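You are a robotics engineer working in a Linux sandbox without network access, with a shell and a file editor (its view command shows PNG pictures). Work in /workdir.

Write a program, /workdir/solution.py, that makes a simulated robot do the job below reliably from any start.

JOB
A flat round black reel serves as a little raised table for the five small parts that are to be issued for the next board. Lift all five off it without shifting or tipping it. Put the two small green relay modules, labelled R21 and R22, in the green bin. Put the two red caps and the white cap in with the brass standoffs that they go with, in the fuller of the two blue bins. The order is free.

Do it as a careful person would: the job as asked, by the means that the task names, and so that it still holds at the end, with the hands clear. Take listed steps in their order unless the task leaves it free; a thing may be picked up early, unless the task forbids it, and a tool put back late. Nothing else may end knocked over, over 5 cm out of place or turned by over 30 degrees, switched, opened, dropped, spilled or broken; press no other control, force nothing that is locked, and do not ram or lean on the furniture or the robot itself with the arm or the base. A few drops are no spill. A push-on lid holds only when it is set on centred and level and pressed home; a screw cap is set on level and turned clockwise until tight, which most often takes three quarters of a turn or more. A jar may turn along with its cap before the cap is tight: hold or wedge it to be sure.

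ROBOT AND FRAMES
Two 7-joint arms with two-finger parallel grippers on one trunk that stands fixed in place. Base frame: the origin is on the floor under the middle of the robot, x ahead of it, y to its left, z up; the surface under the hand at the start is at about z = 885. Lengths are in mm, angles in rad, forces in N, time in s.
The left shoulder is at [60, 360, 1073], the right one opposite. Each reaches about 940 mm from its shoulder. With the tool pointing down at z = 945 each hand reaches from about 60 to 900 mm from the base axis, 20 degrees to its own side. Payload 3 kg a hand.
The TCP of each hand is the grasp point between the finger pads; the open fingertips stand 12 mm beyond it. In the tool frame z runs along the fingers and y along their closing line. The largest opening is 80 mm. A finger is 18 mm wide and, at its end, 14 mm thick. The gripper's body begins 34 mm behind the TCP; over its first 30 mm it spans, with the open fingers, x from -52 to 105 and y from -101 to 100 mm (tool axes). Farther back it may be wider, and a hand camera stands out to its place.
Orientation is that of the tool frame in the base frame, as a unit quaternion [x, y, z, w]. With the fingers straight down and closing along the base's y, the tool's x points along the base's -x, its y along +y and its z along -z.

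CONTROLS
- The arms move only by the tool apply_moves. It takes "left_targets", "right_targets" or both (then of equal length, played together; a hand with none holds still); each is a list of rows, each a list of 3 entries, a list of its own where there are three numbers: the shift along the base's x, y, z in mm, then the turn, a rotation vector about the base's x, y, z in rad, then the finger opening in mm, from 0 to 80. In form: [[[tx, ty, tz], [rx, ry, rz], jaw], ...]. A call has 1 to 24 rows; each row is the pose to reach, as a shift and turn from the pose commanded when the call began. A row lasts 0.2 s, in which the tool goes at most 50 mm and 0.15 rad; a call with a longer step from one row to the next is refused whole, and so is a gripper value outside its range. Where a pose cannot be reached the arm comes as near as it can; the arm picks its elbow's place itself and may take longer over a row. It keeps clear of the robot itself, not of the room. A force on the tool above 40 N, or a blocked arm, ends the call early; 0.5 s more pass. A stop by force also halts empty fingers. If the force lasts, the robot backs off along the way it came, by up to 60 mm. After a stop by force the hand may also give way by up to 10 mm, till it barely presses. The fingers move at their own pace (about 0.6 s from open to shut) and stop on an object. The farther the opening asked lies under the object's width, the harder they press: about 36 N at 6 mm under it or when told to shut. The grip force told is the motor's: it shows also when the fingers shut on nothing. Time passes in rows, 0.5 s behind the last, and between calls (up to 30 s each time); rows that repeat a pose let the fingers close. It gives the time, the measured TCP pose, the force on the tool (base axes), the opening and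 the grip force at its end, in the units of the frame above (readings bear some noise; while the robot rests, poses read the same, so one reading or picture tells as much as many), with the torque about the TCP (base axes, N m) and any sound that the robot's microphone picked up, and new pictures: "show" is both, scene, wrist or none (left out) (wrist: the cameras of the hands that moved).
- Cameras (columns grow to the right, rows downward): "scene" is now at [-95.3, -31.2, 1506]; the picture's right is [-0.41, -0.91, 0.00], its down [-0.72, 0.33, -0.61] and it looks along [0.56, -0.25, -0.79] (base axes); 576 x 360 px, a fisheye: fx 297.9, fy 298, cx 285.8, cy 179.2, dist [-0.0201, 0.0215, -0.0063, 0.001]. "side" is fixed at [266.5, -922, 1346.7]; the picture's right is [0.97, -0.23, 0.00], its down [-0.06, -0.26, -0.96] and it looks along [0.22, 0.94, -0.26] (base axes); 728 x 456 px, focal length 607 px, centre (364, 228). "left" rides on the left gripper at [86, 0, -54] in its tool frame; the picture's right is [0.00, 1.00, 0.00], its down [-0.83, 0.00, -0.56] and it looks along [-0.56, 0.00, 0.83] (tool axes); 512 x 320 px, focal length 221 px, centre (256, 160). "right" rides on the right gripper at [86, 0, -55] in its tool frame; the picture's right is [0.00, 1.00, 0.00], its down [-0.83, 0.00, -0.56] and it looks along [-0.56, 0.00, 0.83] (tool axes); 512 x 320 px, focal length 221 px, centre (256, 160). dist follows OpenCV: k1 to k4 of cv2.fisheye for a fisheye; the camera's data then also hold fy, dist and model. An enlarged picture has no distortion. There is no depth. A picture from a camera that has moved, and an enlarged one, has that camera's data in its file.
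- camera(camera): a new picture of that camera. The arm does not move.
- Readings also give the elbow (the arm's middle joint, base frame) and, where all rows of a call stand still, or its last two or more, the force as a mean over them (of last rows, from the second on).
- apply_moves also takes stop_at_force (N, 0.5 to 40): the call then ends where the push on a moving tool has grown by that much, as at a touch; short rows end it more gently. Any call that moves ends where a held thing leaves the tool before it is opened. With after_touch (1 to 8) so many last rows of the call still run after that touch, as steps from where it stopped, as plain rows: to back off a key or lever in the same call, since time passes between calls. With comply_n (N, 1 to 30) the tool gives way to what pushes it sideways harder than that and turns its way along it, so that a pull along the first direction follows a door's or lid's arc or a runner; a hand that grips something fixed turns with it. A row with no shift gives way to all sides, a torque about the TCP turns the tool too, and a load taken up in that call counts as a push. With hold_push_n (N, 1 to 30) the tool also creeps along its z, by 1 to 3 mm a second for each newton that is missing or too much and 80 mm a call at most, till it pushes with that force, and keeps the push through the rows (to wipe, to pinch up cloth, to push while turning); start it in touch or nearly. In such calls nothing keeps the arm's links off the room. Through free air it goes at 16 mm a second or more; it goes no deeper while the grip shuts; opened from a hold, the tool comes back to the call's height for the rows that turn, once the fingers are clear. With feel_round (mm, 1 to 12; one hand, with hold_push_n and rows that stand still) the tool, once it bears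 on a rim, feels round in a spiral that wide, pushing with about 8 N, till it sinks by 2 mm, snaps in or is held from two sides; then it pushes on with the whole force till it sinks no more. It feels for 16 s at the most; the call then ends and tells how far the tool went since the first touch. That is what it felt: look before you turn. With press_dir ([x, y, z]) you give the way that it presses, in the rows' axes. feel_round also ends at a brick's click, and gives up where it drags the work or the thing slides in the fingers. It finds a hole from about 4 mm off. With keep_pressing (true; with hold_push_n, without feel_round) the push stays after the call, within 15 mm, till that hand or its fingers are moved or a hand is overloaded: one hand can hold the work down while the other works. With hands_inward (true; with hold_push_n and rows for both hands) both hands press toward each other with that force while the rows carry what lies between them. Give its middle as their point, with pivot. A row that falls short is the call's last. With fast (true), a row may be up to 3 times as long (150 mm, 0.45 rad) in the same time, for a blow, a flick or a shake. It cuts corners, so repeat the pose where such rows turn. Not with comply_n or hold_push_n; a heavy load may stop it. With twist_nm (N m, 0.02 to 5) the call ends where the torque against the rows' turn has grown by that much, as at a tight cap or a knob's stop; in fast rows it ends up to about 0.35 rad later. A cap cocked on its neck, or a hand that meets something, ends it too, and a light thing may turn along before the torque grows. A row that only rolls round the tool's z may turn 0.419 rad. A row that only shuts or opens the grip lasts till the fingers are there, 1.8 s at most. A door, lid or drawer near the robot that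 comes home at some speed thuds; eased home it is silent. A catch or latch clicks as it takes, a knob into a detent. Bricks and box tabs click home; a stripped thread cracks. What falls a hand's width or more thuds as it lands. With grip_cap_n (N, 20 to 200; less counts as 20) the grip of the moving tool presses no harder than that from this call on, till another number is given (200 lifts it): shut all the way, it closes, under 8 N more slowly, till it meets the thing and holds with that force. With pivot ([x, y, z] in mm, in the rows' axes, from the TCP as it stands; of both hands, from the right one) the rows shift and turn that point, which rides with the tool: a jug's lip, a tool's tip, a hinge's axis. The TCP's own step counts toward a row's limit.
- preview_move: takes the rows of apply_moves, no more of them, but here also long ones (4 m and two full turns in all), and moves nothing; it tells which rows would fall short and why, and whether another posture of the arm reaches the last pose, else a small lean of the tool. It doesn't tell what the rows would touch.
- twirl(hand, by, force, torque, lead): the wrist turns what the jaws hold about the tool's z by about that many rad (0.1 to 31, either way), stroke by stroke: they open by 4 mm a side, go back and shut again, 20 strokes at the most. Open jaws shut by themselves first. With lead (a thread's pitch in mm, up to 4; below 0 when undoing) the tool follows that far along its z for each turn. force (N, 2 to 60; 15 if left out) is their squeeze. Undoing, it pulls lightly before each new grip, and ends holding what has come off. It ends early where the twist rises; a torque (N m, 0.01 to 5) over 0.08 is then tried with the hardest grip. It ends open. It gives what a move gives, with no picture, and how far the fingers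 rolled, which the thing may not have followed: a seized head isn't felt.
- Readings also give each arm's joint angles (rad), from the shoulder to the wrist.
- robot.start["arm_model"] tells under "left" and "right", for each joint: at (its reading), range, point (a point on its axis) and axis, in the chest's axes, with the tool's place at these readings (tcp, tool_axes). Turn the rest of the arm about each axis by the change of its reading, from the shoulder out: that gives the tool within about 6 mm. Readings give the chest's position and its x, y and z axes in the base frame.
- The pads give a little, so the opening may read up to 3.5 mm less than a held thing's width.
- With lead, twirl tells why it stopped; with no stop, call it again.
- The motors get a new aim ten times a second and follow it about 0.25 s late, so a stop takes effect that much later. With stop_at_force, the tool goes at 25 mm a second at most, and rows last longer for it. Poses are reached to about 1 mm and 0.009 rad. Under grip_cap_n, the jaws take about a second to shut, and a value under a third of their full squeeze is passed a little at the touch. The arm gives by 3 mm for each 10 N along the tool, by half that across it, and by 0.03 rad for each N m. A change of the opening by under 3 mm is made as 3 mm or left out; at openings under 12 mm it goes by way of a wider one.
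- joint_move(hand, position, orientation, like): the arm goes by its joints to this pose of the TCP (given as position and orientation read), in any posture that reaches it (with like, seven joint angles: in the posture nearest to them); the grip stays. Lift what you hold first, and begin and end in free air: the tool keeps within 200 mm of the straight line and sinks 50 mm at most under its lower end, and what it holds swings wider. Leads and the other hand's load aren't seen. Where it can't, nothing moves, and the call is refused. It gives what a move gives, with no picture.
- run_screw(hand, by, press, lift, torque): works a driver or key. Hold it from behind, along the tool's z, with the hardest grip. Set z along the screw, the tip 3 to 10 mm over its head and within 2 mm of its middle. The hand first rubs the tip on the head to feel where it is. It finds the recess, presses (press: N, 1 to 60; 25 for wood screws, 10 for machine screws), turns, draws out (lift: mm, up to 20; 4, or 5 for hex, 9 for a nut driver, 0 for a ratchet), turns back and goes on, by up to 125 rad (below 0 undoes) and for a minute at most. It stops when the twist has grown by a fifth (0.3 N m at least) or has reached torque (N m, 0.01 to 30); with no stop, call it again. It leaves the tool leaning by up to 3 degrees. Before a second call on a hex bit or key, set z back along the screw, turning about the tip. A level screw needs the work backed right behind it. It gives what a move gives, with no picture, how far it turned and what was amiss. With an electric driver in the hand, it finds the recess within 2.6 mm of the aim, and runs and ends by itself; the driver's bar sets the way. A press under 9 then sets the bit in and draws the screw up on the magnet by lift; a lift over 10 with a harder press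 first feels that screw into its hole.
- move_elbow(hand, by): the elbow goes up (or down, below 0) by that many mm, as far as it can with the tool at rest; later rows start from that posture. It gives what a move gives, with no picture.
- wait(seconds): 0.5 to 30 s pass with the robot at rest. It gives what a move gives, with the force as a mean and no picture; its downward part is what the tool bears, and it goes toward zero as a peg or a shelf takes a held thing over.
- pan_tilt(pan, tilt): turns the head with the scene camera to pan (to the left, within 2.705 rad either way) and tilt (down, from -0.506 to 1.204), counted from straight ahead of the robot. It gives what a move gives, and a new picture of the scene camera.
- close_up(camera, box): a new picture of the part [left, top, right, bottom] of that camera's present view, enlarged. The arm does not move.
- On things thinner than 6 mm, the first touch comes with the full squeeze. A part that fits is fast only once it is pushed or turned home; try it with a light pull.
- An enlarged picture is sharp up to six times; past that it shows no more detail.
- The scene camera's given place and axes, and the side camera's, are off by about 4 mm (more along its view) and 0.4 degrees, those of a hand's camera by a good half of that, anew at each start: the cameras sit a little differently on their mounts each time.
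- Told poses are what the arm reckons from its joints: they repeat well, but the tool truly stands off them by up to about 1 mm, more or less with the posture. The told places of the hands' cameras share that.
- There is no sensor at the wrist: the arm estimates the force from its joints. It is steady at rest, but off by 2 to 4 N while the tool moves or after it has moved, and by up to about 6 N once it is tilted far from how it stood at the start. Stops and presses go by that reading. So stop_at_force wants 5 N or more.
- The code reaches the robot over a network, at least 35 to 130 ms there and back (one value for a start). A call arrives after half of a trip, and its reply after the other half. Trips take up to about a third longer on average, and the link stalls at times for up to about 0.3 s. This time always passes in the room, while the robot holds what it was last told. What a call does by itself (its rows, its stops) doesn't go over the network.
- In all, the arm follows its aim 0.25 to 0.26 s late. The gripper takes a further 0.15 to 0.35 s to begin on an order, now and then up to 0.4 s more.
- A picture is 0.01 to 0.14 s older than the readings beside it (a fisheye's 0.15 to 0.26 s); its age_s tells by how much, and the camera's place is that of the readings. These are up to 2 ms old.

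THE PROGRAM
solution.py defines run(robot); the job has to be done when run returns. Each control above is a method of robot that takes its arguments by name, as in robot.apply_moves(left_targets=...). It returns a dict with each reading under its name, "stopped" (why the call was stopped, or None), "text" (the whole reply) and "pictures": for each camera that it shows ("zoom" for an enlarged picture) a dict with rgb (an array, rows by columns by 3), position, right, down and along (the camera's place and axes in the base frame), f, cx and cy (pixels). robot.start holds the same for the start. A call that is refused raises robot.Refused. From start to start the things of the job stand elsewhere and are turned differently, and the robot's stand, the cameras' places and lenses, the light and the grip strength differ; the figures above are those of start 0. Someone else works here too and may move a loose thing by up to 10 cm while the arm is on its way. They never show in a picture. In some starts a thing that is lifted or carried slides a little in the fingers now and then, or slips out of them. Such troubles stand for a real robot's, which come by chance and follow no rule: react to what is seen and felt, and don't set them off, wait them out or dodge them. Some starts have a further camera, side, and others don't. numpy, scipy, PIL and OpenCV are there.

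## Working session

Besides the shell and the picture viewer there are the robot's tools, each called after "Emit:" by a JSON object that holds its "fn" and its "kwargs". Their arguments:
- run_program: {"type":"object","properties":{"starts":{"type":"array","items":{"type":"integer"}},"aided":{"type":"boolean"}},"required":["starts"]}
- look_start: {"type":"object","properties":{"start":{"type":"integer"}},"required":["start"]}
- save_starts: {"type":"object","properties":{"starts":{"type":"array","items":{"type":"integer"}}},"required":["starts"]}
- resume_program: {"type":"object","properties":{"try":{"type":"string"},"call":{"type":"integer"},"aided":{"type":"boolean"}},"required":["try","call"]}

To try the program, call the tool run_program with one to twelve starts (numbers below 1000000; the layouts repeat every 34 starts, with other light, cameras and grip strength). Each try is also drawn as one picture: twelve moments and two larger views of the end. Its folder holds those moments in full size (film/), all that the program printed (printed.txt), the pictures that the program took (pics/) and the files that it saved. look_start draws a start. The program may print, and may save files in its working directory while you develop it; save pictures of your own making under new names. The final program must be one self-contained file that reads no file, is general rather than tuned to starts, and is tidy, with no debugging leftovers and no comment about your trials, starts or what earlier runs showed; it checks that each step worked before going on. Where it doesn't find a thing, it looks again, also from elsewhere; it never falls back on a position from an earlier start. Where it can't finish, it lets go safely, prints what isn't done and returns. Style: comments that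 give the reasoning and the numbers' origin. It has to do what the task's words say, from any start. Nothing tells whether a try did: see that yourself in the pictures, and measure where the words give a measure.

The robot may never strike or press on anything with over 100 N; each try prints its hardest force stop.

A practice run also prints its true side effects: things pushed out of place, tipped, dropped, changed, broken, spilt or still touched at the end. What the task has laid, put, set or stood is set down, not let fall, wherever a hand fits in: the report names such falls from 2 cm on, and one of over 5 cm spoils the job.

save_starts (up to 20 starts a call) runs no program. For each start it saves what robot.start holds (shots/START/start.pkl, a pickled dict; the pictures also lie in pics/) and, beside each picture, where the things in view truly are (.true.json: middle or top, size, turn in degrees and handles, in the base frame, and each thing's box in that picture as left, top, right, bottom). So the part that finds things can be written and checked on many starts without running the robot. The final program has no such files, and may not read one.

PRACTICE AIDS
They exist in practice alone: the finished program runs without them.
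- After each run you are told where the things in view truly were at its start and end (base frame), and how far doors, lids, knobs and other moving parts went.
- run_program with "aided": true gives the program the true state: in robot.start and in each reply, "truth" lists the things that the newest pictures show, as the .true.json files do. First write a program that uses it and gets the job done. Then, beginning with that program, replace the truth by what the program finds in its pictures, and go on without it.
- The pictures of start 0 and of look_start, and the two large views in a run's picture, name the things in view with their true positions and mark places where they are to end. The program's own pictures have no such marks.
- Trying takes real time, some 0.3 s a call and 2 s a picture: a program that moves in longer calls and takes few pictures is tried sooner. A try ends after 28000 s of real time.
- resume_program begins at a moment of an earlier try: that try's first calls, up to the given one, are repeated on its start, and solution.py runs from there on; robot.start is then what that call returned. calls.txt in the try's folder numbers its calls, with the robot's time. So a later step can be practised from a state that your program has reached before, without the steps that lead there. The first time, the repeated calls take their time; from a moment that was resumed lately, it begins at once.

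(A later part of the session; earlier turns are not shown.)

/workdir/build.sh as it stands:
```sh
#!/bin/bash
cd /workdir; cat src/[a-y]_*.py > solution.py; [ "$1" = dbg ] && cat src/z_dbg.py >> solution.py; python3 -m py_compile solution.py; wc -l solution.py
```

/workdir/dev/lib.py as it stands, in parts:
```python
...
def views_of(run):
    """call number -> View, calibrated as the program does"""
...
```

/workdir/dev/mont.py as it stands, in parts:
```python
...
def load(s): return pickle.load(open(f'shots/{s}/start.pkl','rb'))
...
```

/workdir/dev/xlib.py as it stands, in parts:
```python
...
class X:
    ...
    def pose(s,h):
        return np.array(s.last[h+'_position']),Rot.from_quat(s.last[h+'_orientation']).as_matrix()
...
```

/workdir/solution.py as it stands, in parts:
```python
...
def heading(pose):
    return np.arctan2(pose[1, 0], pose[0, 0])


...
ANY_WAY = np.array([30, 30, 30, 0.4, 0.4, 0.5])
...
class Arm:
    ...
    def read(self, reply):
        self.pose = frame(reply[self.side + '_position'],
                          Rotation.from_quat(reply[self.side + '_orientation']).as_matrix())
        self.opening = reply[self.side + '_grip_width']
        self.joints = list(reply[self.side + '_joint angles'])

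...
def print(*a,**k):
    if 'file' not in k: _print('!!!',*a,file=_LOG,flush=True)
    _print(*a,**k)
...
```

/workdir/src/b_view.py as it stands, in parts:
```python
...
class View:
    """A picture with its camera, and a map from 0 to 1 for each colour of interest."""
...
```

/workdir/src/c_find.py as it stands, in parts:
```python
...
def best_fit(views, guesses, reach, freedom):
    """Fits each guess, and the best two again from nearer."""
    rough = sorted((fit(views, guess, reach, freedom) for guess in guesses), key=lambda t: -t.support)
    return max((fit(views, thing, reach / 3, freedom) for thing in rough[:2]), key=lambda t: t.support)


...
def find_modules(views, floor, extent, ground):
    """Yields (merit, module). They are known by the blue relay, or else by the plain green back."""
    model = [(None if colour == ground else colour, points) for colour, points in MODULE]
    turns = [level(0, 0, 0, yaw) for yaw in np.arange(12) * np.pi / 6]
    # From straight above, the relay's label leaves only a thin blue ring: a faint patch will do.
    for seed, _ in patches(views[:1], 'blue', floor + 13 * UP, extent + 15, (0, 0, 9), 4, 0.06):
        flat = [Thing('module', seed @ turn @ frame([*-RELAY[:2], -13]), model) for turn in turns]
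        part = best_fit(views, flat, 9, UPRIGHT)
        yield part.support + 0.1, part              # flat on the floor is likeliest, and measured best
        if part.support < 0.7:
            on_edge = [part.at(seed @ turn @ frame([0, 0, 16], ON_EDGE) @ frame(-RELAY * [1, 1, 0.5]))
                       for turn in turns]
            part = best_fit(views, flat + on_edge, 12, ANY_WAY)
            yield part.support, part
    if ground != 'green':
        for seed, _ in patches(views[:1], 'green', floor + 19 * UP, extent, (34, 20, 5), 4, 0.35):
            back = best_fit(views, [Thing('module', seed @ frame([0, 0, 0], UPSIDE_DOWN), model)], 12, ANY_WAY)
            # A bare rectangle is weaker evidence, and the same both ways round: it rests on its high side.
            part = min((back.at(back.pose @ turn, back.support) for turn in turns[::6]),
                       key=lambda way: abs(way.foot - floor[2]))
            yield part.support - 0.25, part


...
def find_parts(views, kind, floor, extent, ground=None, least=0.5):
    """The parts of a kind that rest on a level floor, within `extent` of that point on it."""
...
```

```bash
cd /workdir && cat src/f_job.py
```

```text
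# ---------------------------------------------------------------- the job

WANTED = {'module': 2, 'red cap': 2, 'white cap': 1}        # modules first: that frees room round the caps
BIN_OF = {'module': 'green bin', 'red cap': 'blue bin', 'white cap': 'blue bin'}
CRUISE = BENCH + REEL_HEIGHT + 75       # the fingertips then pass 39 mm over the tallest part on the reel
SWING = 60                              # how much lower a module's long end can hang when it turns in the pads
TOUCH = 8                               # N; in motion the force reading is off by up to 4 N either way
PATIENCE = 8                            # so many steps may go wrong before the job is given up


class Job:
    def __init__(self, robot):
        self.robot = robot
        self.arms = [Arm(robot, 'right'), Arm(robot, 'left')]
        self.arm = self.arms[0]         # the arm at work; the other one stays parked
        self.held = None                # (part, grip) while something is in the fingers
        self.fixtures = {}              # reel, green bin, (fuller) blue bin and spare bin
        self.heap_view = None           # the last view into the blue bin
        self.contents = {kind: [] for kind in WANTED}       # what was put or seen in the bins
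        self.brought = dict.fromkeys(WANTED, 0)             # how many came near enough to their bin to be in it
        self.counted = dict.fromkeys(WANTED, 0)             # the most that one look has shown in its bin
        self.slips = []                 # places where a part left the fingers, not yet searched
        self.blocked = []               # tool poses at which a grip or a set-down went wrong

    # ------------------------------------------------------------ moving

    def holds_module(self):
        return bool(self.held) and self.held[0].kind == 'module'

    def move(self, poses, step=42.0, **options):
        """Moves the arm at work and tells if it touched. Any stop that wasn't asked for is trouble."""
        stopped = self.arm.follow(poses, step, **options)
        if self.held and self.arm.opening < 5:
            kind, self.held = self.held[0].kind, None
            self.slips.append(self.arm.pose[:3, 3])
            self.brought[kind] += int(apart(self.arm.pose, self.fixtures[BIN_OF[kind]].pose) < 200)
            raise Trouble(f'the {kind} slipped out of the fingers')
        if stopped and 'stop_at_force' not in options:
            raise Trouble(f'the arm was stopped: {stopped}')
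        if not stopped and np.linalg.norm(self.arm.pose[:3, 3] - poses[-1][:3, 3]) > 6:
            raise Trouble('the arm fell short of its aim')
        return bool(stopped)

    def aloft(self, pose):
        """The pose at cruising height: straight above, or back along the fingers where that is too far."""
        rise = max(0.0, CRUISE + SWING / 2 * self.holds_module() - pose[2, 3])
        if self.arm.strain(raised(pose, rise)) < 0.5:
            return raised(pose, rise)
        return pose @ frame([0, 0, rise / pose[2, 2]])

    def route(self, pose):
        return [self.aloft(self.arm.pose), self.aloft(pose), pose]

    def park(self):
        """Takes the arm at work up and out to its side, and unwinds it there."""
        arm = self.arm
        x, y = arm.shoulder
        rest = pointing([x + 280, 1.8 * y, 1250], 0)
        arm.jaw = 80.0
        if arm.can_follow(self.route(rest)):
            self.move(self.route(rest))
        else:                                       # higher first: a move by the joints may sink by 50 mm
            arm.follow([self.aloft(arm.pose), self.aloft(arm.pose) @ frame([0, 0, -90])])
        if (arm.is_wound() or apart(arm.pose, rest) > 20) and not arm.unwind(rest):
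            raise Trouble('the arm could not be parked')

    def in_turn(self, options, change, limit):
        """Yields the best (merit, arm, ...) options with that arm put to work; changing arms costs merit."""
        self.arm.lift_elbow()
        for _ in range(min(limit, len(options))):
            options.sort(key=lambda option: option[0] - change * (option[1] is not self.arm))
            if not self.held and (options[-1][1] is not self.arm or self.arm.is_wound()):
                self.park()
                self.arm = options[-1][1]
            yield options.pop()

    # ------------------------------------------------------------ looking

    def view(self, hiding=()):
        """A picture from the hand at work. What it holds, and the things given, hide what is behind them."""
        hiding = [*hiding, self.held_part()] if self.held else hiding
        return self.arm.view([solid for thing in hiding for solid in thing.solids])

    def look(self, point, slants, distance, hiding=(), turn=0.0):
        """Views of a point from above, one for each slant, with the hand turned by about `turn`.

        For a far point the views slant more, looking outward. None come back if none can be reached.
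        """
        options = []
        for arm, way, more in itertools.product([self.arm] if self.held else self.arms,
                                                np.arange(12) * np.pi / 6, (0, 0.2, 0.4, 0.6)):
            poses = [vantage(point, arm.yaw + turn + way, slant + more, distance, CRUISE, self.holds_module())
                     for slant in slants]
            strain = max(map(arm.strain, poses))
            turning = abs(abs(arm.unwound(poses[0])[3] - arm.yaw) - turn)
            if strain < 1.2:
                options.append((-5 * strain - turning - 10 * more, arm, poses))
        for _, arm, poses in self.in_turn(options, 6, 12):
            if arm.can_follow(self.route(poses[0]) + poses[1:]):
                if not self.held:
                    arm.jaw = 80.0
                views = []
                for pose in poses:
                    self.move(self.route(pose))
                    views.append(self.view(hiding))
                return views
        return []

    def head_views(self):
        """Wide views from the head: ahead first, then to either side."""
        for pan, tilt in ((0.0, 0.8), (0.45, 0.9), (-0.45, 0.9)):
            self.robot.pan_tilt(pan=pan, tilt=tilt)
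            yield View(self.robot.camera(camera='scene')['pictures']['scene'])

    def inspect(self, kind, near, turn):
        """Finds the reel or a bin near a place with the hand camera, and notes it; tells if it did."""
        point = np.array([*near[:2], BENCH + sum(FIXTURES[kind][2:])])
        if kind == 'reel':
            views = self.look(point, (0.3, -0.4), 230, turn=turn)
        else:
            views = self.look(point, (0,), 320 if kind == 'blue bin' else 290, [self.fixtures['reel']], turn)
        found = views and find_fixtures(views, kind, near, 160)
        if kind == 'blue bin' and found:
            if len(found) < 2:                      # the fuller one can only be told by seeing both
                return False
            found = sorted(found[:2], key=lambda container: -brass_share(views[0], container))
            self.fixtures['spare bin'], self.heap_view = found[1], views[0]
        if found:
            self.fixtures[kind] = found[0]
        return bool(found)

    def locate(self, kind, views):
        """Takes hints from wide views until the hand camera bears one out, from one side or another."""
        for view in views:
            hints = [thing.place for thing in find_fixtures([view], kind, [550, 0], 550)[:2]]
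            if kind == 'blue bin' and len(hints) == 2 and np.linalg.norm(hints[0] - hints[1]) < 200:
                hints = [np.mean(hints, 0)]
            if any(self.inspect(kind, hint, turn) for hint in hints for turn in (0.0, 1.0)):
                return
            if not self.held:
                self.park()
        raise Trouble(f'the {kind} was not found')

    def relocate(self, kind):
        """A thing that is not where it was has been moved by 10 cm at most."""
        known = [self.fixtures[name].place for name in (kind, 'spare bin')[:1 + (kind == 'blue bin')]]
        if not any(self.inspect(kind, np.mean(known, 0), turn) for turn in (0.0, 1.0)):
            self.locate(kind, self.head_views())

    def overview(self, kind, turn=0.0):
        """Views of the reel or a bin, whose pose is brought up to date. The far bin allows only one."""
        for _ in range(2):
            thing = self.fixtures[kind]
            views = self.look(thing.place + FIXTURES[kind][2] * UP, (0,) if kind == 'blue bin' else (0.1, -0.35),
                              200, [self.fixtures['reel']] * (kind != 'reel'), turn)
            seen = fit(views, thing, 10)
            if seen.support > 0.5:
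                self.fixtures[kind] = seen
                return views
            self.relocate(kind)
        raise Trouble(f'the {kind} can no longer be made out')

    def is_ruled_out(self, part):
        """What the fingers have missed three times was only a look-alike."""
        return sum(np.linalg.norm(tool[:3, 3] - part.middle) < 22 for tool in self.blocked) >= 3

    def parts_on_reel(self):
        """From above, the reel's white label can pass for the white cap, or hide it.

        So only a clear cap counts there. For a part that is missing, slanted views from four sides
        show what stands up from the reel. Labels and glare on a module's board never count.
        """
        def find(views, kind, least):
            modules = [part for part in parts if part.kind == 'module']
            return [part for part in find_parts(views, kind, middle, REEL_RADIUS, least=least)
                    if np.linalg.norm((part.middle - middle)[:2]) < REEL_RADIUS and not self.is_ruled_out(part)
                    and not any(is_on_board(part, module) for module in modules)]

        above, slanted, parts = self.overview('reel'), [], []
        middle = self.fixtures['reel'].place
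        for kind, count in WANTED.items():
            found = find(above, kind, 0.7 if kind == 'white cap' else 0.5)
            if len(found) + self.counted[kind] < count:
                slanted = slanted or [view for turn in (0.0, 1.5)
                                      for view in self.look(middle, (-0.75, 0.5), 200, turn=turn)]
                found = max(found, slanted and find(slanted, kind, 0.5), key=len)
            parts += found[:count]
        return parts

    def parts_in_bin(self, views, name, kind):
        container = self.fixtures[name]
        floor = container.place + {'green bin': BIN_FLOOR, 'spare bin': BIN_FLOOR + 3, 'blue bin': 15}[name] * UP
        return [part for part in find_parts(views, kind, floor, 80, container.model[0][0])
                if is_inside(part, container)]

    def count_contents(self, name, turn=0.0):
        """Looks into a bin and counts its parts. One that is hidden by another is still there.

        A module that was set down on its back is green on green; it was felt until it lay there.
        """
        views = self.overview(name, turn)
        for kind in WANTED:
            if BIN_OF[kind] == name:
                felt = [part for part in self.contents[kind] if kind == 'module' and part.pose[2, 2] < -0.5]
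                seen = (felt + self.parts_in_bin(views, name, kind))[:min(self.brought[kind], WANTED[kind])]
                self.counted[kind] = max(self.counted[kind], len(seen))
                if len(seen) >= len(self.contents[kind]):
                    self.contents[kind] = seen
        if name == 'blue bin':
            self.heap_view = views[0]

    def missing(self, loose=()):
        """The kinds of which a part was seen neither in its bin nor among the loose ones."""
        return [kind for kind, count in WANTED.items()
                if self.counted[kind] + sum(part.kind == kind for part in loose) < count]

    def strays_near(self, place, kinds):
        """Parts of these kinds on the bench round a place, or there in a bin that isn't theirs."""
        floor = np.array([*place[:2], BENCH])
        views = self.look(floor, (0.2, -0.3), 220, [self.fixtures['reel']])
        bins = [name for name in self.fixtures if name != 'reel']
        strays = []
        for kind in kinds if views else ():
            # The reel and the bins have the parts' colours; what lies in a bin is sought on its own floor.
            found = [part for part in find_parts(views, kind, floor, 130, 'bench')
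                     if not any(is_inside(part, self.fixtures[name]) for name in bins)]
            for name in bins:
                if name != BIN_OF[kind] and np.linalg.norm((self.fixtures[name].place - floor)[:2]) < 130:
                    found += [part for part in self.parts_in_bin(views, name, kind) if part.support > 0.65]
            strays += [part for part in found if not self.is_ruled_out(part)][:1]
        return strays

    def search(self, loose):
        """Adds the missing parts to the loose ones, as far as they can be found.

        It looks into their bins, then where they slipped, along the ways to their bins, and round the reel.
        """
        for name, turn in itertools.product(('green bin', 'blue bin'), (0.0, 1.5)):
            if any(BIN_OF[kind] == name and self.brought[kind] > self.counted[kind]
                   for kind in self.missing(loose)):
                self.count_contents(name, turn)
        kinds, reel = self.missing(loose), self.fixtures['reel'].place
        ways = [place for kind in kinds
                for place in np.linspace(self.fixtures[BIN_OF[kind]].place, reel, 4, endpoint=False)]
        places, self.slips = [*self.slips, *ways, *(reel + drum(150, (0,), corners=6))], []
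        for i, place in enumerate(places if kinds else ()):
            if all(np.linalg.norm((place - earlier)[:2]) > 50 for earlier in places[:i]):
                strays = self.strays_near(place, kinds)
                if strays:
                    return strays + loose
        return loose

    # ------------------------------------------------------------ planning

    def obstacles(self, others=()):
        return columns([*self.fixtures.values(), *itertools.chain(*self.contents.values()), *others])

    def doubt(self, tool):
        """How much speaks against a tool pose for being like one at which the hand was blocked."""
        return sum(8 * max(0, abs(tool[:3, 1] @ other[:3, 1]) - 0.5)
                   for other in self.blocked if apart(tool, other) < 15)

    def spots(self, arms, kind, grip):
        """Where these arms can set such a part down, as (merit, arm, tool pose), the best first."""
        container, obstacles, rated = self.fixtures[BIN_OF[kind]], self.obstacles(), []
        if kind == 'module':
            first = not self.contents[kind]
            spots = list(module_spots(container, grip, obstacles, self.fixtures['reel'], first))
        for arm in arms:
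            if kind != 'module':
                spots = cap_spots(arm, container, grip, obstacles, self.heap_view)
            within = [(merit - 4 * strain - self.doubt(tool), arm, tool) for merit, tool in spots
                      for strain in [max(arm.strain(tool), arm.strain(raised(tool, 55)))] if strain < 1.2]
            rated += sorted(within, key=by_merit)[:4]
        return sorted(rated, key=by_merit)

    def plan(self, part, others):
        """The grip that leaves most room at both ends of the way; its arm is put to work."""
        ground = (Hull(drum(300, (0,), *part.middle[:2], corners=4)[:, :2]), part.foot)
        obstacles, roomy = [*self.obstacles(others), ground], []
        for grip in grips(part):
            tool = part.pose @ grip.pose
            if tool[2, 2] < -0.65:                  # the fingers point down, within 50 degrees
                hand = np.vstack([hand_points(grip.wide) - back * UP for back in (0, 16, 32)])
                room = clearance(carry(tool, hand), obstacles)
                if room > 2:
                    roomy.append((room - grip.cost - self.doubt(tool), grip, tool))
        options, spots = [], None
        for ease, grip, tool in sorted(roomy, key=by_merit)[:14 if part.kind == 'module' else None]:
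            if spots is None or part.kind == 'module':      # a cap is round, so its grip doesn't matter there
                spots = self.spots(self.arms, part.kind, grip)
            for arm in self.arms:
                strain = max(arm.strain(tool), arm.strain(raised(tool, 60)))
                for merit, _, goal in [spot for spot in spots if spot[1] is arm and strain < 1.2][:2]:
                    turning = abs(arm.unwound(goal)[3] - arm.unwound(tool)[3])
                    options.append((ease + merit - 4 * strain - 0.3 * turning, arm, grip, goal))
        for _, arm, grip, goal in self.in_turn(options, 1.5, 20):
            tool, above = part.pose @ grip.pose, raised(goal, 55)
            if arm.can_follow([*self.route(tool), self.aloft(tool), self.aloft(above), above, goal]):
                return grip
        return None

    # ------------------------------------------------------------ handling

    def pick(self, part, grip):
        """Comes in along the fingers with a look on the way and one at the end, grips and lifts."""
        arm, least = self.arm, 0.45 * part.support          # from close by, the fingers hide much of it
        arm.jaw = grip.wide
        self.move(self.route(raised(part.pose @ grip.pose @ frame([0, 0, -32]), 28)))
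        for back in (32, 0):
            tool = part.pose @ grip.pose
            if self.move([tool @ frame([0, 0, -back])], 5, stop_at_force=TOUCH):
                self.blocked.append(tool)
                raise Trouble(f'the hand touched something beside the {part.kind}')
            seen = fit([self.view()], part, 6)
            if seen.support < least or apart(seen.pose, part.pose) > (7 if back else 4.5):
                self.blocked.append(tool)
                raise Trouble(f'the {part.kind} is not where it was')
            if back:                                # a cap's turn means nothing, and the grip keeps its own
                part = seen if part.kind == 'module' else part.at(frame(seen.middle - part.middle) @ part.pose)
        if not -4.5 < arm.grip(0) - grip.width < 4:         # the pads give by up to 3.5 mm
            arm.grip(grip.wide)
            self.blocked.append(tool)
            raise Trouble(f'the fingers did not shut on the {part.kind}')
        self.held = part, grip
        self.move([raised(tool, 20)], 8)

    def held_part(self):
        """The part in the fingers, where it is if it has not slid."""
        part, grip = self.held
        return part.at(self.arm.pose @ np.linalg.inv(grip.pose))

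    def set_down(self):
        """Takes a last look from just over the bin, goes down to a touch and lets go."""
        arm, (part, grip) = self.arm, self.held
        name, hover = BIN_OF[part.kind], SWING + 10 if self.holds_module() else 55
        # A part that has slid in the fingers, or meets the heap, touches early. Even the low front
        # rim would stop it higher than this, 29.5 mm over the floor.
        highest = 27
        arm.lift_elbow()
        for _ in range(4):
            container = self.fixtures[name]
            goal = next((tool for _, _, tool in self.spots([arm], part.kind, grip)
                         if arm.can_follow([*self.route(raised(tool, hover)), tool])), None)
            if goal is None:
                break
            self.move(self.route(raised(goal, hover)), 32)
            seen = fit([self.view([self.fixtures['reel']])], container, 4, NUDGE)
            if seen.support < 0.4:
                self.relocate(name)
                continue
            goal, floor = seen.pose @ np.linalg.inv(container.pose) @ goal, container.place[2] + BIN_FLOOR
            self.move([raised(goal, hover - 5)])
            self.move([goal], 4, stop_at_force=TOUCH)
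            if self.holds_module() and arm.pose[2, 3] > goal[2, 3] + 14:
                self.lay_flat(goal)
            if self.held_part().foot < floor + highest or arm.pose[2, 3] < goal[2, 3] + 5:
                self.contents[part.kind].append(part.at(goal @ np.linalg.inv(grip.pose)))
                self.brought[part.kind] += 1
                self.let_go()
                return
            if self.holds_module():                 # stopped so high again, it stands on its end, not on a rim
                highest = SWING
            self.blocked.append(goal)
            self.move([raised(goal, hover)], 20)
        raise Trouble(f'no way was found to set the {part.kind} down in the {name}')

    def lay_flat(self, goal):
        """A module that has swung in the pads meets the floor early, with its long end.

        That end is put where it belongs, and the hand goes down in an arc round it, firmly enough
        to turn the module back. The parabola is within 5 mm of the arc of the relay's upper corner.
        """
        way = np.cross(goal[:3, 1], UP)
        way *= np.sign(way @ (self.held_part().middle - self.arm.pose[:3, 3]))
        arc = [frame(rise * UP + rise ** 2 / 90 * way) @ goal
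               for rise in np.linspace(self.arm.pose[2, 3] - goal[2, 3], 0, 8)]
        self.move([raised(self.arm.pose, 6), raised(arc[0], 6)], 10)
        self.move(arc, 4, stop_at_force=15)

    def let_go(self):
        grip, self.held = self.held[1], None
        self.arm.grip(grip.loose)
        self.move([raised(self.arm.pose, 15)], 8)
        self.move([raised(self.arm.pose, 40)], 20)

    def shove(self, module, others):
        """Pushes a module on the bench out of a place where it can't be gripped; tells if it did."""
        ways = shoves(module, self.fixtures, self.obstacles(others))
        options = [(merit - 4 * strain - self.doubt(start), arm, start, end)
                   for merit, start, end in ways for arm in self.arms
                   for strain in [max(arm.strain(start), arm.strain(end))] if strain < 1.2]
        for _, arm, start, end in self.in_turn(options, 1.5, 12):
            if arm.can_follow([*self.route(start), end]):
                arm.jaw = 0.0
                self.slips.append(module.middle)
                self.move(self.route(raised(start, 45)))
                if self.move([start, end], 5, stop_at_force=TOUCH):
                    self.blocked.append(start)
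                return True
        return False

    def back_off(self):
        """After trouble: what is still held goes back to where it lay, and the hand rises as it can."""
        if self.held:
            part, grip = self.held
            tool = raised(part.pose @ grip.pose, 3)         # it may have slid, and must not press on the reel
            self.move(self.route(raised(tool, 20)), 32)
            self.move([tool], 3, stop_at_force=TOUCH)
            self.let_go()
        if self.arm.pose[2, 3] < CRUISE - 45:
            self.arm.follow([raised(self.arm.pose, 45)], 20)

    def transfer(self, parts):
        """Takes the first of these parts that can be gripped to its bin, and looks whether it is there."""
        choices = [(part, [other for other in parts if other is not part]) for part in parts]
        for part, others in choices:
            grip = self.plan(part, others)
            if grip:
                self.pick(part, grip)
                self.set_down()
                self.count_contents(BIN_OF[part.kind])
                return
        if not any(self.shove(part, others) for part, others in choices
                   if part.kind == 'module' and part.foot < BENCH + 8):
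            raise Trouble('no part can be gripped as they lie')

    def work(self):
        for self.arm in reversed(self.arms):
            self.park()
            self.view()                             # a second picture of the fingers, for the camera's place
        first = [next(self.head_views())]
        for kind in FIXTURES:
            self.locate(kind, itertools.chain(first, self.head_views()))
        for _ in range(sum(WANTED.values()) + 1 + PATIENCE):
            try:
                self.back_off()
                loose = self.parts_on_reel()
                if self.missing(loose) and (self.slips or not loose):
                    loose = self.search(loose)
                if not loose:
                    return
                self.transfer(loose)
            except (Trouble, self.robot.Refused) as trouble:
                print(f'Trying again: {trouble}.')


def run(robot):
    job = Job(robot)
    for step in (job.work, job.back_off, job.park):
        try:
            step()
        except (Trouble, robot.Refused) as trouble:
            print(f'Giving up: {trouble}.')
    for kind in job.missing():
        print(f'Not done: {job.counted[kind]} of {WANTED[kind]} {kind}(s) seen in the {BIN_OF[kind]}.')
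    if not job.missing():
        print('Done: all five parts were seen in their bins.')
```

```bash
cd /workdir && cat dev/n5.py; cat dev/lib.py; cat dev/log.sh; ls; ls dev
```

```text
exec(open('/workdir/dev/lib.py').read())
V=views_of('033_start0'); views=[V[64],V[66]]
print([(t['centre'],t['yaw'],t['tilt']) for t in V[64].truth if t['name']=='relay module'])
model=[(None if c=='green' else c,p) for c,p in MODULE]; floor=np.array([326,60,888.])
turns=[level(0,0,0,y) for y in np.arange(12)*np.pi/6]
def d(t): return np.round(t.middle),round(np.degrees(heading(t.pose))),round(np.degrees(np.arccos(t.pose[2,2]))),round(t.support,2),round(t.foot)
for seed,c in patches(views[:1],'blue',floor+13*UP,95,(0,0,9),4,0.06):
    flat=[Thing('module',seed@t@frame([*-RELAY[:2],-13]),model) for t in turns]
    edge=[flat[0].at(seed@t@frame([0,0,16],ON_EDGE)@frame(-RELAY*[1,1,.5])) for t in turns]
    print(seed[:3,3],c,d(best_fit(views,flat,9,UPRIGHT)),d(best_fit(views,flat,12,ANY_WAY)),d(best_fit(views,edge,12,ANY_WAY)))
import glob,sys,pickle,json
src=''.join(open(f).read() for f in sorted(glob.glob('/workdir/src/[a-y]_*.py')))
exec(compile(src,'sol','exec'),globals())
np.set_printoptions(precision=2,suppress=True,linewidth=170)
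def draw(view,things,scale=1,cols=None):
    im=cv2.resize(view.picture['rgb'][...,::-1],None,fx=scale,fy=scale,interpolation=cv2.INTER_CUBIC)
    for t in things:
        for c,s,n in outline(view,t.model,t.pose):
            for u,v in (view.project(s)+.5)*scale-.5: cv2.circle(im,(int(round(u)),int(round(v))),1,(255,0,255),-1)
    return im
def tile(ims,cols,out='/workdir/dev/t.png'):
    h=max(i.shape[0] for i in ims); w=max(i.shape[1] for i in ims); pad=[]
    for i in ims:
        if i.ndim==2: i=np.dstack([(i.clip(0,1)*255).astype(np.uint8)]*3)
        c=np.zeros((h,w,3),np.uint8); c[:i.shape[0],:i.shape[1]]=i; pad.append(c)
    while len(pad)%cols: pad.append(np.zeros((h,w,3),np.uint8))
    cv2.imwrite(out,np.vstack([np.hstack(pad[i:i+cols]) for i in range(0,len(pad),cols)]))
def toolof(r,h): return frame(r[h+'_position'],Rotation.from_quat(r[h+'_orientation']).as_matrix())
NAMES={'relay module':'module','red dust cap':'red cap','white dust cap':'white cap','green pass bin':'green bin','main standoff bin':'blue bin','spare standoff bin':'blue bin','component reel':'reel'}
def truths(truth):
    out=[]
    for t in truth:
        k=NAMES.get(t['name'])
        if k is None: continue
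        if 'top' in t: out.append(Thing(k,level(t['top'][0],t['top'][1],t['top'][2]-3,np.radians(t['yaw']))))
        elif t['name'] not in ('green pass bin','main standoff bin'): out.append(Thing(k,level(t['centre'][0],t['centre'][1],t['foot_top_z'][k=='reel'],np.radians(t['yaw']))))
    return out
def mkview(pic,pose,opening,shift):
    return View(pic,pose[:3,:3]@shift,[carry(pose,s) for s in finger_solids(opening)])
def err(t,g): return np.r_[t.place-g.place,np.degrees((heading(t.pose)-heading(g.pose)+np.pi)%(2*np.pi)-np.pi),t.support]
DATA=sorted(glob.glob('/workdir/runs/01[12]_*/data.pkl'))
def replay(run):
    out=[]
    with open(f'/workdir/runs/{run}/replies.pkl','rb') as f:
        while True:
            try: out.append(pickle.load(f))
            except EOFError: return out
def views_of(run):
    """call number -> View, calibrated as the program does"""
    calls=replay(run)
    class R:
        start=calls[0][2]
        def camera(s,camera): return s.reply
    r=R(); arms={h:Arm(r,h) for h in ('left','right')}; V={}
    for n,(name,kw,rep) in enumerate(calls):
        if rep is None: continue
        if name=='apply_moves':
            for a in arms.values(): a.read(rep)
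        if name=='camera':
            r.reply=rep
            V[n]=arms[kw['camera']].view() if kw['camera'] in arms else View(rep['pictures'][kw['camera']])
            V[n].truth=rep.get('truth',[])
            if kw['camera'] in arms: V[n].tool=arms[kw['camera']].pose
    return V
#!/bin/bash
# usage: log.sh run from to   (condensed log)
grep -v "camera$" runs/$1/log.txt | awk '/preview/{n++; if(n>1) next} !/preview/{if(n>1) print "   ("n" previews failed)"; n=0} {print}' | sed -n "${2:-1},${3:-9999}p" | cut -c1-${4:-200}
__pycache__
build.sh
dev
pics
runs
shots
solution.py
src
start0
aided1.py
aided2.py
alib.py
binviews.pkl
calpics.pkl
collect.py
collect1.py
collect2.py
cv_013_start0.pkl
cv_014_start11.pkl
cv_014_start14.pkl
cv_014_start19.pkl
cv_014_start21.pkl
cv_014_start7.pkl
cv_015_start16.pkl
cv_015_start21.pkl
cv_015_start22.pkl
cv_015_start7.pkl
drops.pkl
drops.py
f3.py
fing.py
fing2.py
h1.py
h2.py
h3.py
h4.py
h5.py
h6.py
h7.py
h8.py
heap.pkl
held.pkl
inhand.pkl
j.py
k1.py
k2.py
k3.py
k4.py
k5.py
k6.py
k7.out
k7.py
k8.py
k9.out
k9.py
kink.py
lib.py
log.sh
m1.py
m2.py
m3.py
m4.py
m5.py
m6.py
m_a.png
m_b.png
m_c.png
m_d.png
mont.py
n1.py
n2.py
n3.py
n4.py
n5.py
preset.py
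preset2.py
pv.py
reelviews.pkl
slantviews.pkl
stress.py
stress2.py
t.png
t1.py
t2.png
t2.py
t3.py
t4.py
t5.py
t6.py
t7.py
t8.py
table.py
tile.py
tri.py
v1.py
v2.py
v3.py
v4.py
v5.py
xlib.py
```

```bash
cd /workdir && python3 - <<'E'
p='src/c_find.py'; s=open(p).read()
old="""            part = best_fit(views, flat + on_edge, 12, ANY_WAY)
            yield part.support, part
"""
new="""            for guesses, doubt in ((flat, 0.0), (on_edge, 0.15)):       # on edge it shows little outline to test
                part = best_fit(views, guesses, 12, ANY_WAY)
                yield part.support - doubt, part
"""
assert old in s
open(p,'w').write(s.replace(old,new))
E
./build.sh && awk 'length>114{print FILENAME": "FNR": "length}' solution.py
cat > dev/n6.py <<'E'
exec(open('/workdir/dev/lib.py').read())
V=views_of('033_start0'); views=[V[64],V[66]]
print([(t['centre'],t['yaw'],t['tilt']) for t in V[64].truth if t['name']=='relay module'])
floor=np.array([326,60,888.])
def d(t): return np.round(t.middle),round(np.degrees(heading(t.pose))),round(np.degrees(np.arccos(t.pose[2,2]))),round(t.support,2),round(t.foot)
for t in find_parts(views,'module',floor,80,'green'): print(d(t))
E
python3 dev/n6.py; python3 dev/n5.py
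```

```text
1263 solution.py
[([405.0, -54.0, 977.0], -90.0, 0), ([326.0, 92.0, 912.0], -33.0, 16)]
(array([327.,  91., 910.]), -31, 10, np.float64(0.83), 895)
[([405.0, -54.0, 977.0], -90.0, 0), ([326.0, 92.0, 912.0], -33.0, 16)]
[342.   86.5 901. ] 0.19957735 (array([326.,  92., 900.]), -35, 0, np.float64(0.47), 888) (array([327.,  91., 910.]), -31, 10, np.float64(0.83), 895) (array([345.,  72., 912.]), 149, 98, np.float64(0.8), 884)
```

```bash
cd /workdir && ls runs | tr '\n' ' '; echo; cat dev/drops.py; for f in dev/n1.py dev/n2.py dev/n3.py dev/n4.py; do echo "== $f"; cat $f | head -30; done
```

```text
003_start0 004_start0 005_start0 005_start22 006_start6 007_start22 008_start0 008_start1 008_start14 008_start2 008_start22 008_start3 009_start14 010_start10 010_start11 010_start12 010_start13 010_start14 010_start4 010_start5 010_start7 010_start8 010_start9 011_start10 012_start39 012_start41 012_start48 012_start53 012_start57 013_start0 014_start11 014_start14 014_start19 014_start21 014_start22 014_start29 014_start6 014_start7 015_start16 015_start21 015_start22 015_start3 015_start7 016_start11 016_start21 016_start22 016_start29 016_start6 017_start11 017_start22 017_start29 017_start6 018_start11 018_start14 018_start25 018_start3 018_start6 018_start7 019_start11 020_start7 021_start3 022_start13 022_start14 022_start19 022_start23 022_start32 022_start7 023_start102 023_start103 023_start104 023_start105 023_start106 023_start107 023_start110 023_start111 023_start112 023_start114 024_start106 025_start29 026_start106 027_start117 027_start118 027_start119 027_start120 027_start122 027_start126 027_start127 027_start128 027_start129 027_start130 027_start132 027_start133 028_start129 029_start129 030_start204 030_start205 030_start206 030_start207 030_start208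 030_start209 030_start210 030_start211 030_start212 030_start213 030_start214 030_start215 031_start12 031_start13 031_start16 031_start18 031_start20 031_start22 031_start25 031_start27 032_start20 033_start0 033_start1 033_start15 033_start17 033_start26 033_start3 033_start30 033_start4 034_start1 
exec(open('/workdir/dev/lib.py').read())
import os,re
def drop_cases():
    if os.path.exists('/workdir/dev/drops.pkl'): raw=pickle.load(open('/workdir/dev/drops.pkl','rb'))
    else:
        raw=[]
        for run in sorted(os.path.basename(p) for p in glob.glob('/workdir/runs/015_*')):
            V=views_of(run); ks=sorted(V); last=max(k for k in ks if not hasattr(V[k],'tool')); hv=[k for k in ks if k>last]
            L=[re.match(r'LOOK (.*) \[(.*)\] (\S+) (\S+)',l).groups() for l in open(f'/workdir/runs/{run}/log.txt') if l.startswith('LOOK')]
            pack=lambda v:(v.picture,v.eye-np.array(v.picture['position']),v.covers)
            for i,(n,c,y,t) in enumerate(L):
                raw.append((run[4:],NAMES[n],np.array(eval(c)),float(y),float(t),[pack(V[k]) for k in hv[2*i:2*i+2]],[pack(V[k]) for k in (ks[0],last)]))
        pickle.dump(raw,open('/workdir/dev/drops.pkl','wb'))
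    return raw
== dev/n1.py
exec(open('/workdir/dev/lib.py').read())
raw=pickle.load(open('/workdir/dev/drops.pkl','rb'))
reels={}
for r in raw:
    if r[0] not in reels:
        t=[t for t in replay('015_'+r[0])[0][2]['truth'] if t['name']=='component reel']; reels[r[0]]=np.array(t[0]['centre'])
    if r[1]=='module': print(r[0],r[1],r[2],'dist',round(np.linalg.norm((r[2]-reels[r[0]])[:2])),'tilt',r[4])
reel=Thing('reel',level(370,-100,965)); rng=np.random.default_rng(0)
def roomy(part):
    ground=(Hull(drum(300,(0,),*part.middle[:2],corners=4)[:,:2]),part.foot); obs=[*columns([reel]),ground]
    for grip in grips(part):
        tool=part.pose@grip.pose
        if tool[2,2]<-0.65:
            hand=np.vstack([hand_points(grip.wide)-back*UP for back in (0,16,32)])
            if clearance(carry(tool,hand),obs)>2: return True
    return False
for name,base in (('flat',np.eye(4)),('back',frame([0,0,19.9],turned([0,0,0])@turned([np.radians(160),0,0]))),('cap',np.eye(4))):
    out=[]
    for d in (90,105,120,135,150,165,180,195):
        ok=[]
        for yaw in np.arange(0,6.28,0.35):
            p=Thing('red cap' if name=='cap' else 'module',level(370,-100+d,885,yaw)@base); p=p.at(raised(p.pose,885-p.foot)); ok.append(roomy(p))
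            if name=='cap': break
        out.append(f'{d}:{np.mean(ok):.2f}')
    print(name,*out)
== dev/n2.py
exec(open('/workdir/dev/lib.py').read())
ims=[]
for run,reel in (('031_start20',(370,-150)),('031_start18',(320,-100))):
    R=replay(run); r=[x for x in R if x[0]=='camera' and x[1]['camera']=='scene'][0][2]
    v=View(r['pictures']['scene']); im=cv2.resize(v.picture['rgb'][...,::-1],None,fx=1.6,fy=1.6)
    for dx in (-150,-200,-250):
        for y in range(-400,401,100):
            u,w=(v.project([reel[0]+dx,y,885])+.5)*1.6; cv2.circle(im,(int(u),int(w)),2,(255,0,255),-1)
    ims.append(im[250:,150:770])
tile(ims,2)
== dev/n3.py
exec(open('/workdir/dev/lib.py').read())
import time
reel=Thing('reel',level(370,-100,965))
for name,base in (('flat',np.eye(4)),('back',frame([0,0,19.9],turned([np.radians(160),0,0])))):
    out=[]
    for d in (75,90,105,120,135,165):
        ok=[]; t=time.time()
        for yaw in np.arange(0,6.28,0.8):
            p=Thing('module',level(370,-100+d,885,yaw)@base); p=p.at(raised(p.pose,885-p.foot)); ok.append(len(list(shoves(p,{'reel':reel},columns([reel]))))>0)
        out.append(f'{d}:{np.mean(ok):.2f}')
    print(name,*out,(time.time()-t)/8)
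== dev/n4.py
exec(open('/workdir/dev/lib.py').read())
import re
def near(run,pt,n,skip=0):
    V=views_of(run); out=[]
    for k,v in V.items():
        if not hasattr(v,'tool') or k<45: continue
        p=v.project(pt)
        if np.all((p>[70,50])&(p<v.size-[70,90])) and np.linalg.norm(v.eye-pt)<300: out.append((k,v,p))
    ims=[]
    for k,v,p in out[skip:][:n]:
        im=cv2.getRectSubPix(v.picture['rgb'][...,::-1].copy(),(160,130),tuple(map(float,p))); im=cv2.resize(im,None,fx=2,fy=2,interpolation=cv2.INTER_CUBIC)
        cv2.putText(im,str(k),(4,14),0,.5,(0,0,255),1); ims.append(im)
    return ims
if __name__=='__main__':
    tile(near('033_start0',np.array([326,80,912.]),2)+near('033_start1',np.array([477,-44,893.]),6),4)
```

```bash
cd /workdir && cat > dev/n7.py <<'E'
exec(open('/workdir/dev/lib.py').read())
raw=pickle.load(open('/workdir/dev/drops.pkl','rb'))
def d(t): return f"{np.round(t.middle)} tilt {round(np.degrees(np.arccos(t.pose[2,2])))} s {t.support:.2f}"
for r in raw:
    if r[1]!='module': continue
    views=[View(*p) for p in r[5]]
    if not views: continue
    floor=np.array([*r[2][:2],885.])
    rated=sorted(find_modules(views,floor,130,'bench'),key=by_merit)
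    rated=[(m,p) for m,p in rated if np.linalg.norm(p.middle-r[2])<60][:3]
    print(r[0],r[2],'tilt',r[4],'|',' | '.join(f'{m:.2f} {d(p)}' for m,p in rated))
E
python3 dev/n7.py
```

```text
start16 [358.  26. 909.] tilt 98.0 | 0.53 [353.  18. 911.] tilt 97 s 0.68 | 0.28 [351.  33. 897.] tilt 0 s 0.18 | 0.22 [359.  72. 901.] tilt 168 s 0.47
start16 [392.  90. 900.] tilt 0.0 | 0.47 [391.  91. 897.] tilt 0 s 0.37 | 0.41 [391.  91. 899.] tilt 3 s 0.41 | 0.27 [347.  88. 905.] tilt 173 s 0.52
start21 [282.  98. 900.] tilt 0.0 | 0.63 [290.  91. 912.] tilt 18 s 0.63 | 0.63 [290.  91. 912.] tilt 18 s 0.63 | 0.44 [285.  88. 897.] tilt 0 s 0.34
start21 [294.  89. 916.] tilt 21.0 | 0.61 [291.  90. 912.] tilt 16 s 0.61 | 0.42 [284.  88. 897.] tilt 0 s 0.32 | 0.34 [271.  67. 926.] tilt 14 s 0.34
start22 [550.  92. 893.] tilt 161.0 | 0.71 [546.  94. 899.] tilt 159 s 0.96
start22 [482.  50. 897.] tilt 0.0 | 0.95 [481.  51. 897.] tilt 0 s 0.85 | 0.59 [481.  51. 876.] tilt 177 s 0.84
start3 [355.  -3. 977.] tilt 0.0 | 
start3 [323. -50. 985.] tilt 21.0 | 0.18 [310. -59. 933.] tilt 111 s 0.33
start7 [333. 101. 897.] tilt 0.0 | 0.86 [333. 101. 897.] tilt 0 s 0.76 | 0.61 [390.  88. 898.] tilt 164 s 0.86 | 0.39 [333. 101. 878.] tilt 173 s 0.64
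start7 [393.  85. 893.] tilt 161.0 | 0.58 [390.  88. 899.] tilt 162 s 0.83 | 0.12 [345.  75. 890.] tilt 94 s 0.27
```

```bash
cd /workdir && python3 - <<'E'
p='src/c_find.py'; s=open(p).read()
old="""            for guesses, doubt in ((flat, 0.0), (on_edge, 0.15)):       # on edge it shows little outline to test
"""
new="""            for guesses, doubt in ((flat, 0.0), (on_edge, 0.1)):        # on edge it has less outline to test
"""
assert old in s
open(p,'w').write(s.replace(old,new))
E
./build.sh && python3 dev/n6.py && tail -15 solution.py && grep -n "truth\|open(\|pickle" solution.py
```

```text
1263 solution.py
[([405.0, -54.0, 977.0], -90.0, 0), ([326.0, 92.0, 912.0], -33.0, 16)]
(array([327.,  91., 910.]), -31, 10, np.float64(0.83), 895)
            except (Trouble, self.robot.Refused) as trouble:
                print(f'Trying again: {trouble}.')


def run(robot):
    job = Job(robot)
    for step in (job.work, job.back_off, job.park):
        try:
            step()
        except (Trouble, robot.Refused) as trouble:
            print(f'Giving up: {trouble}.')
    for kind in job.missing():
        print(f'Not done: {job.counted[kind]} of {WANTED[kind]} {kind}(s) seen in the {BIN_OF[kind]}.')
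    if not job.missing():
        print('Done: all five parts were seen in their bins.')
```

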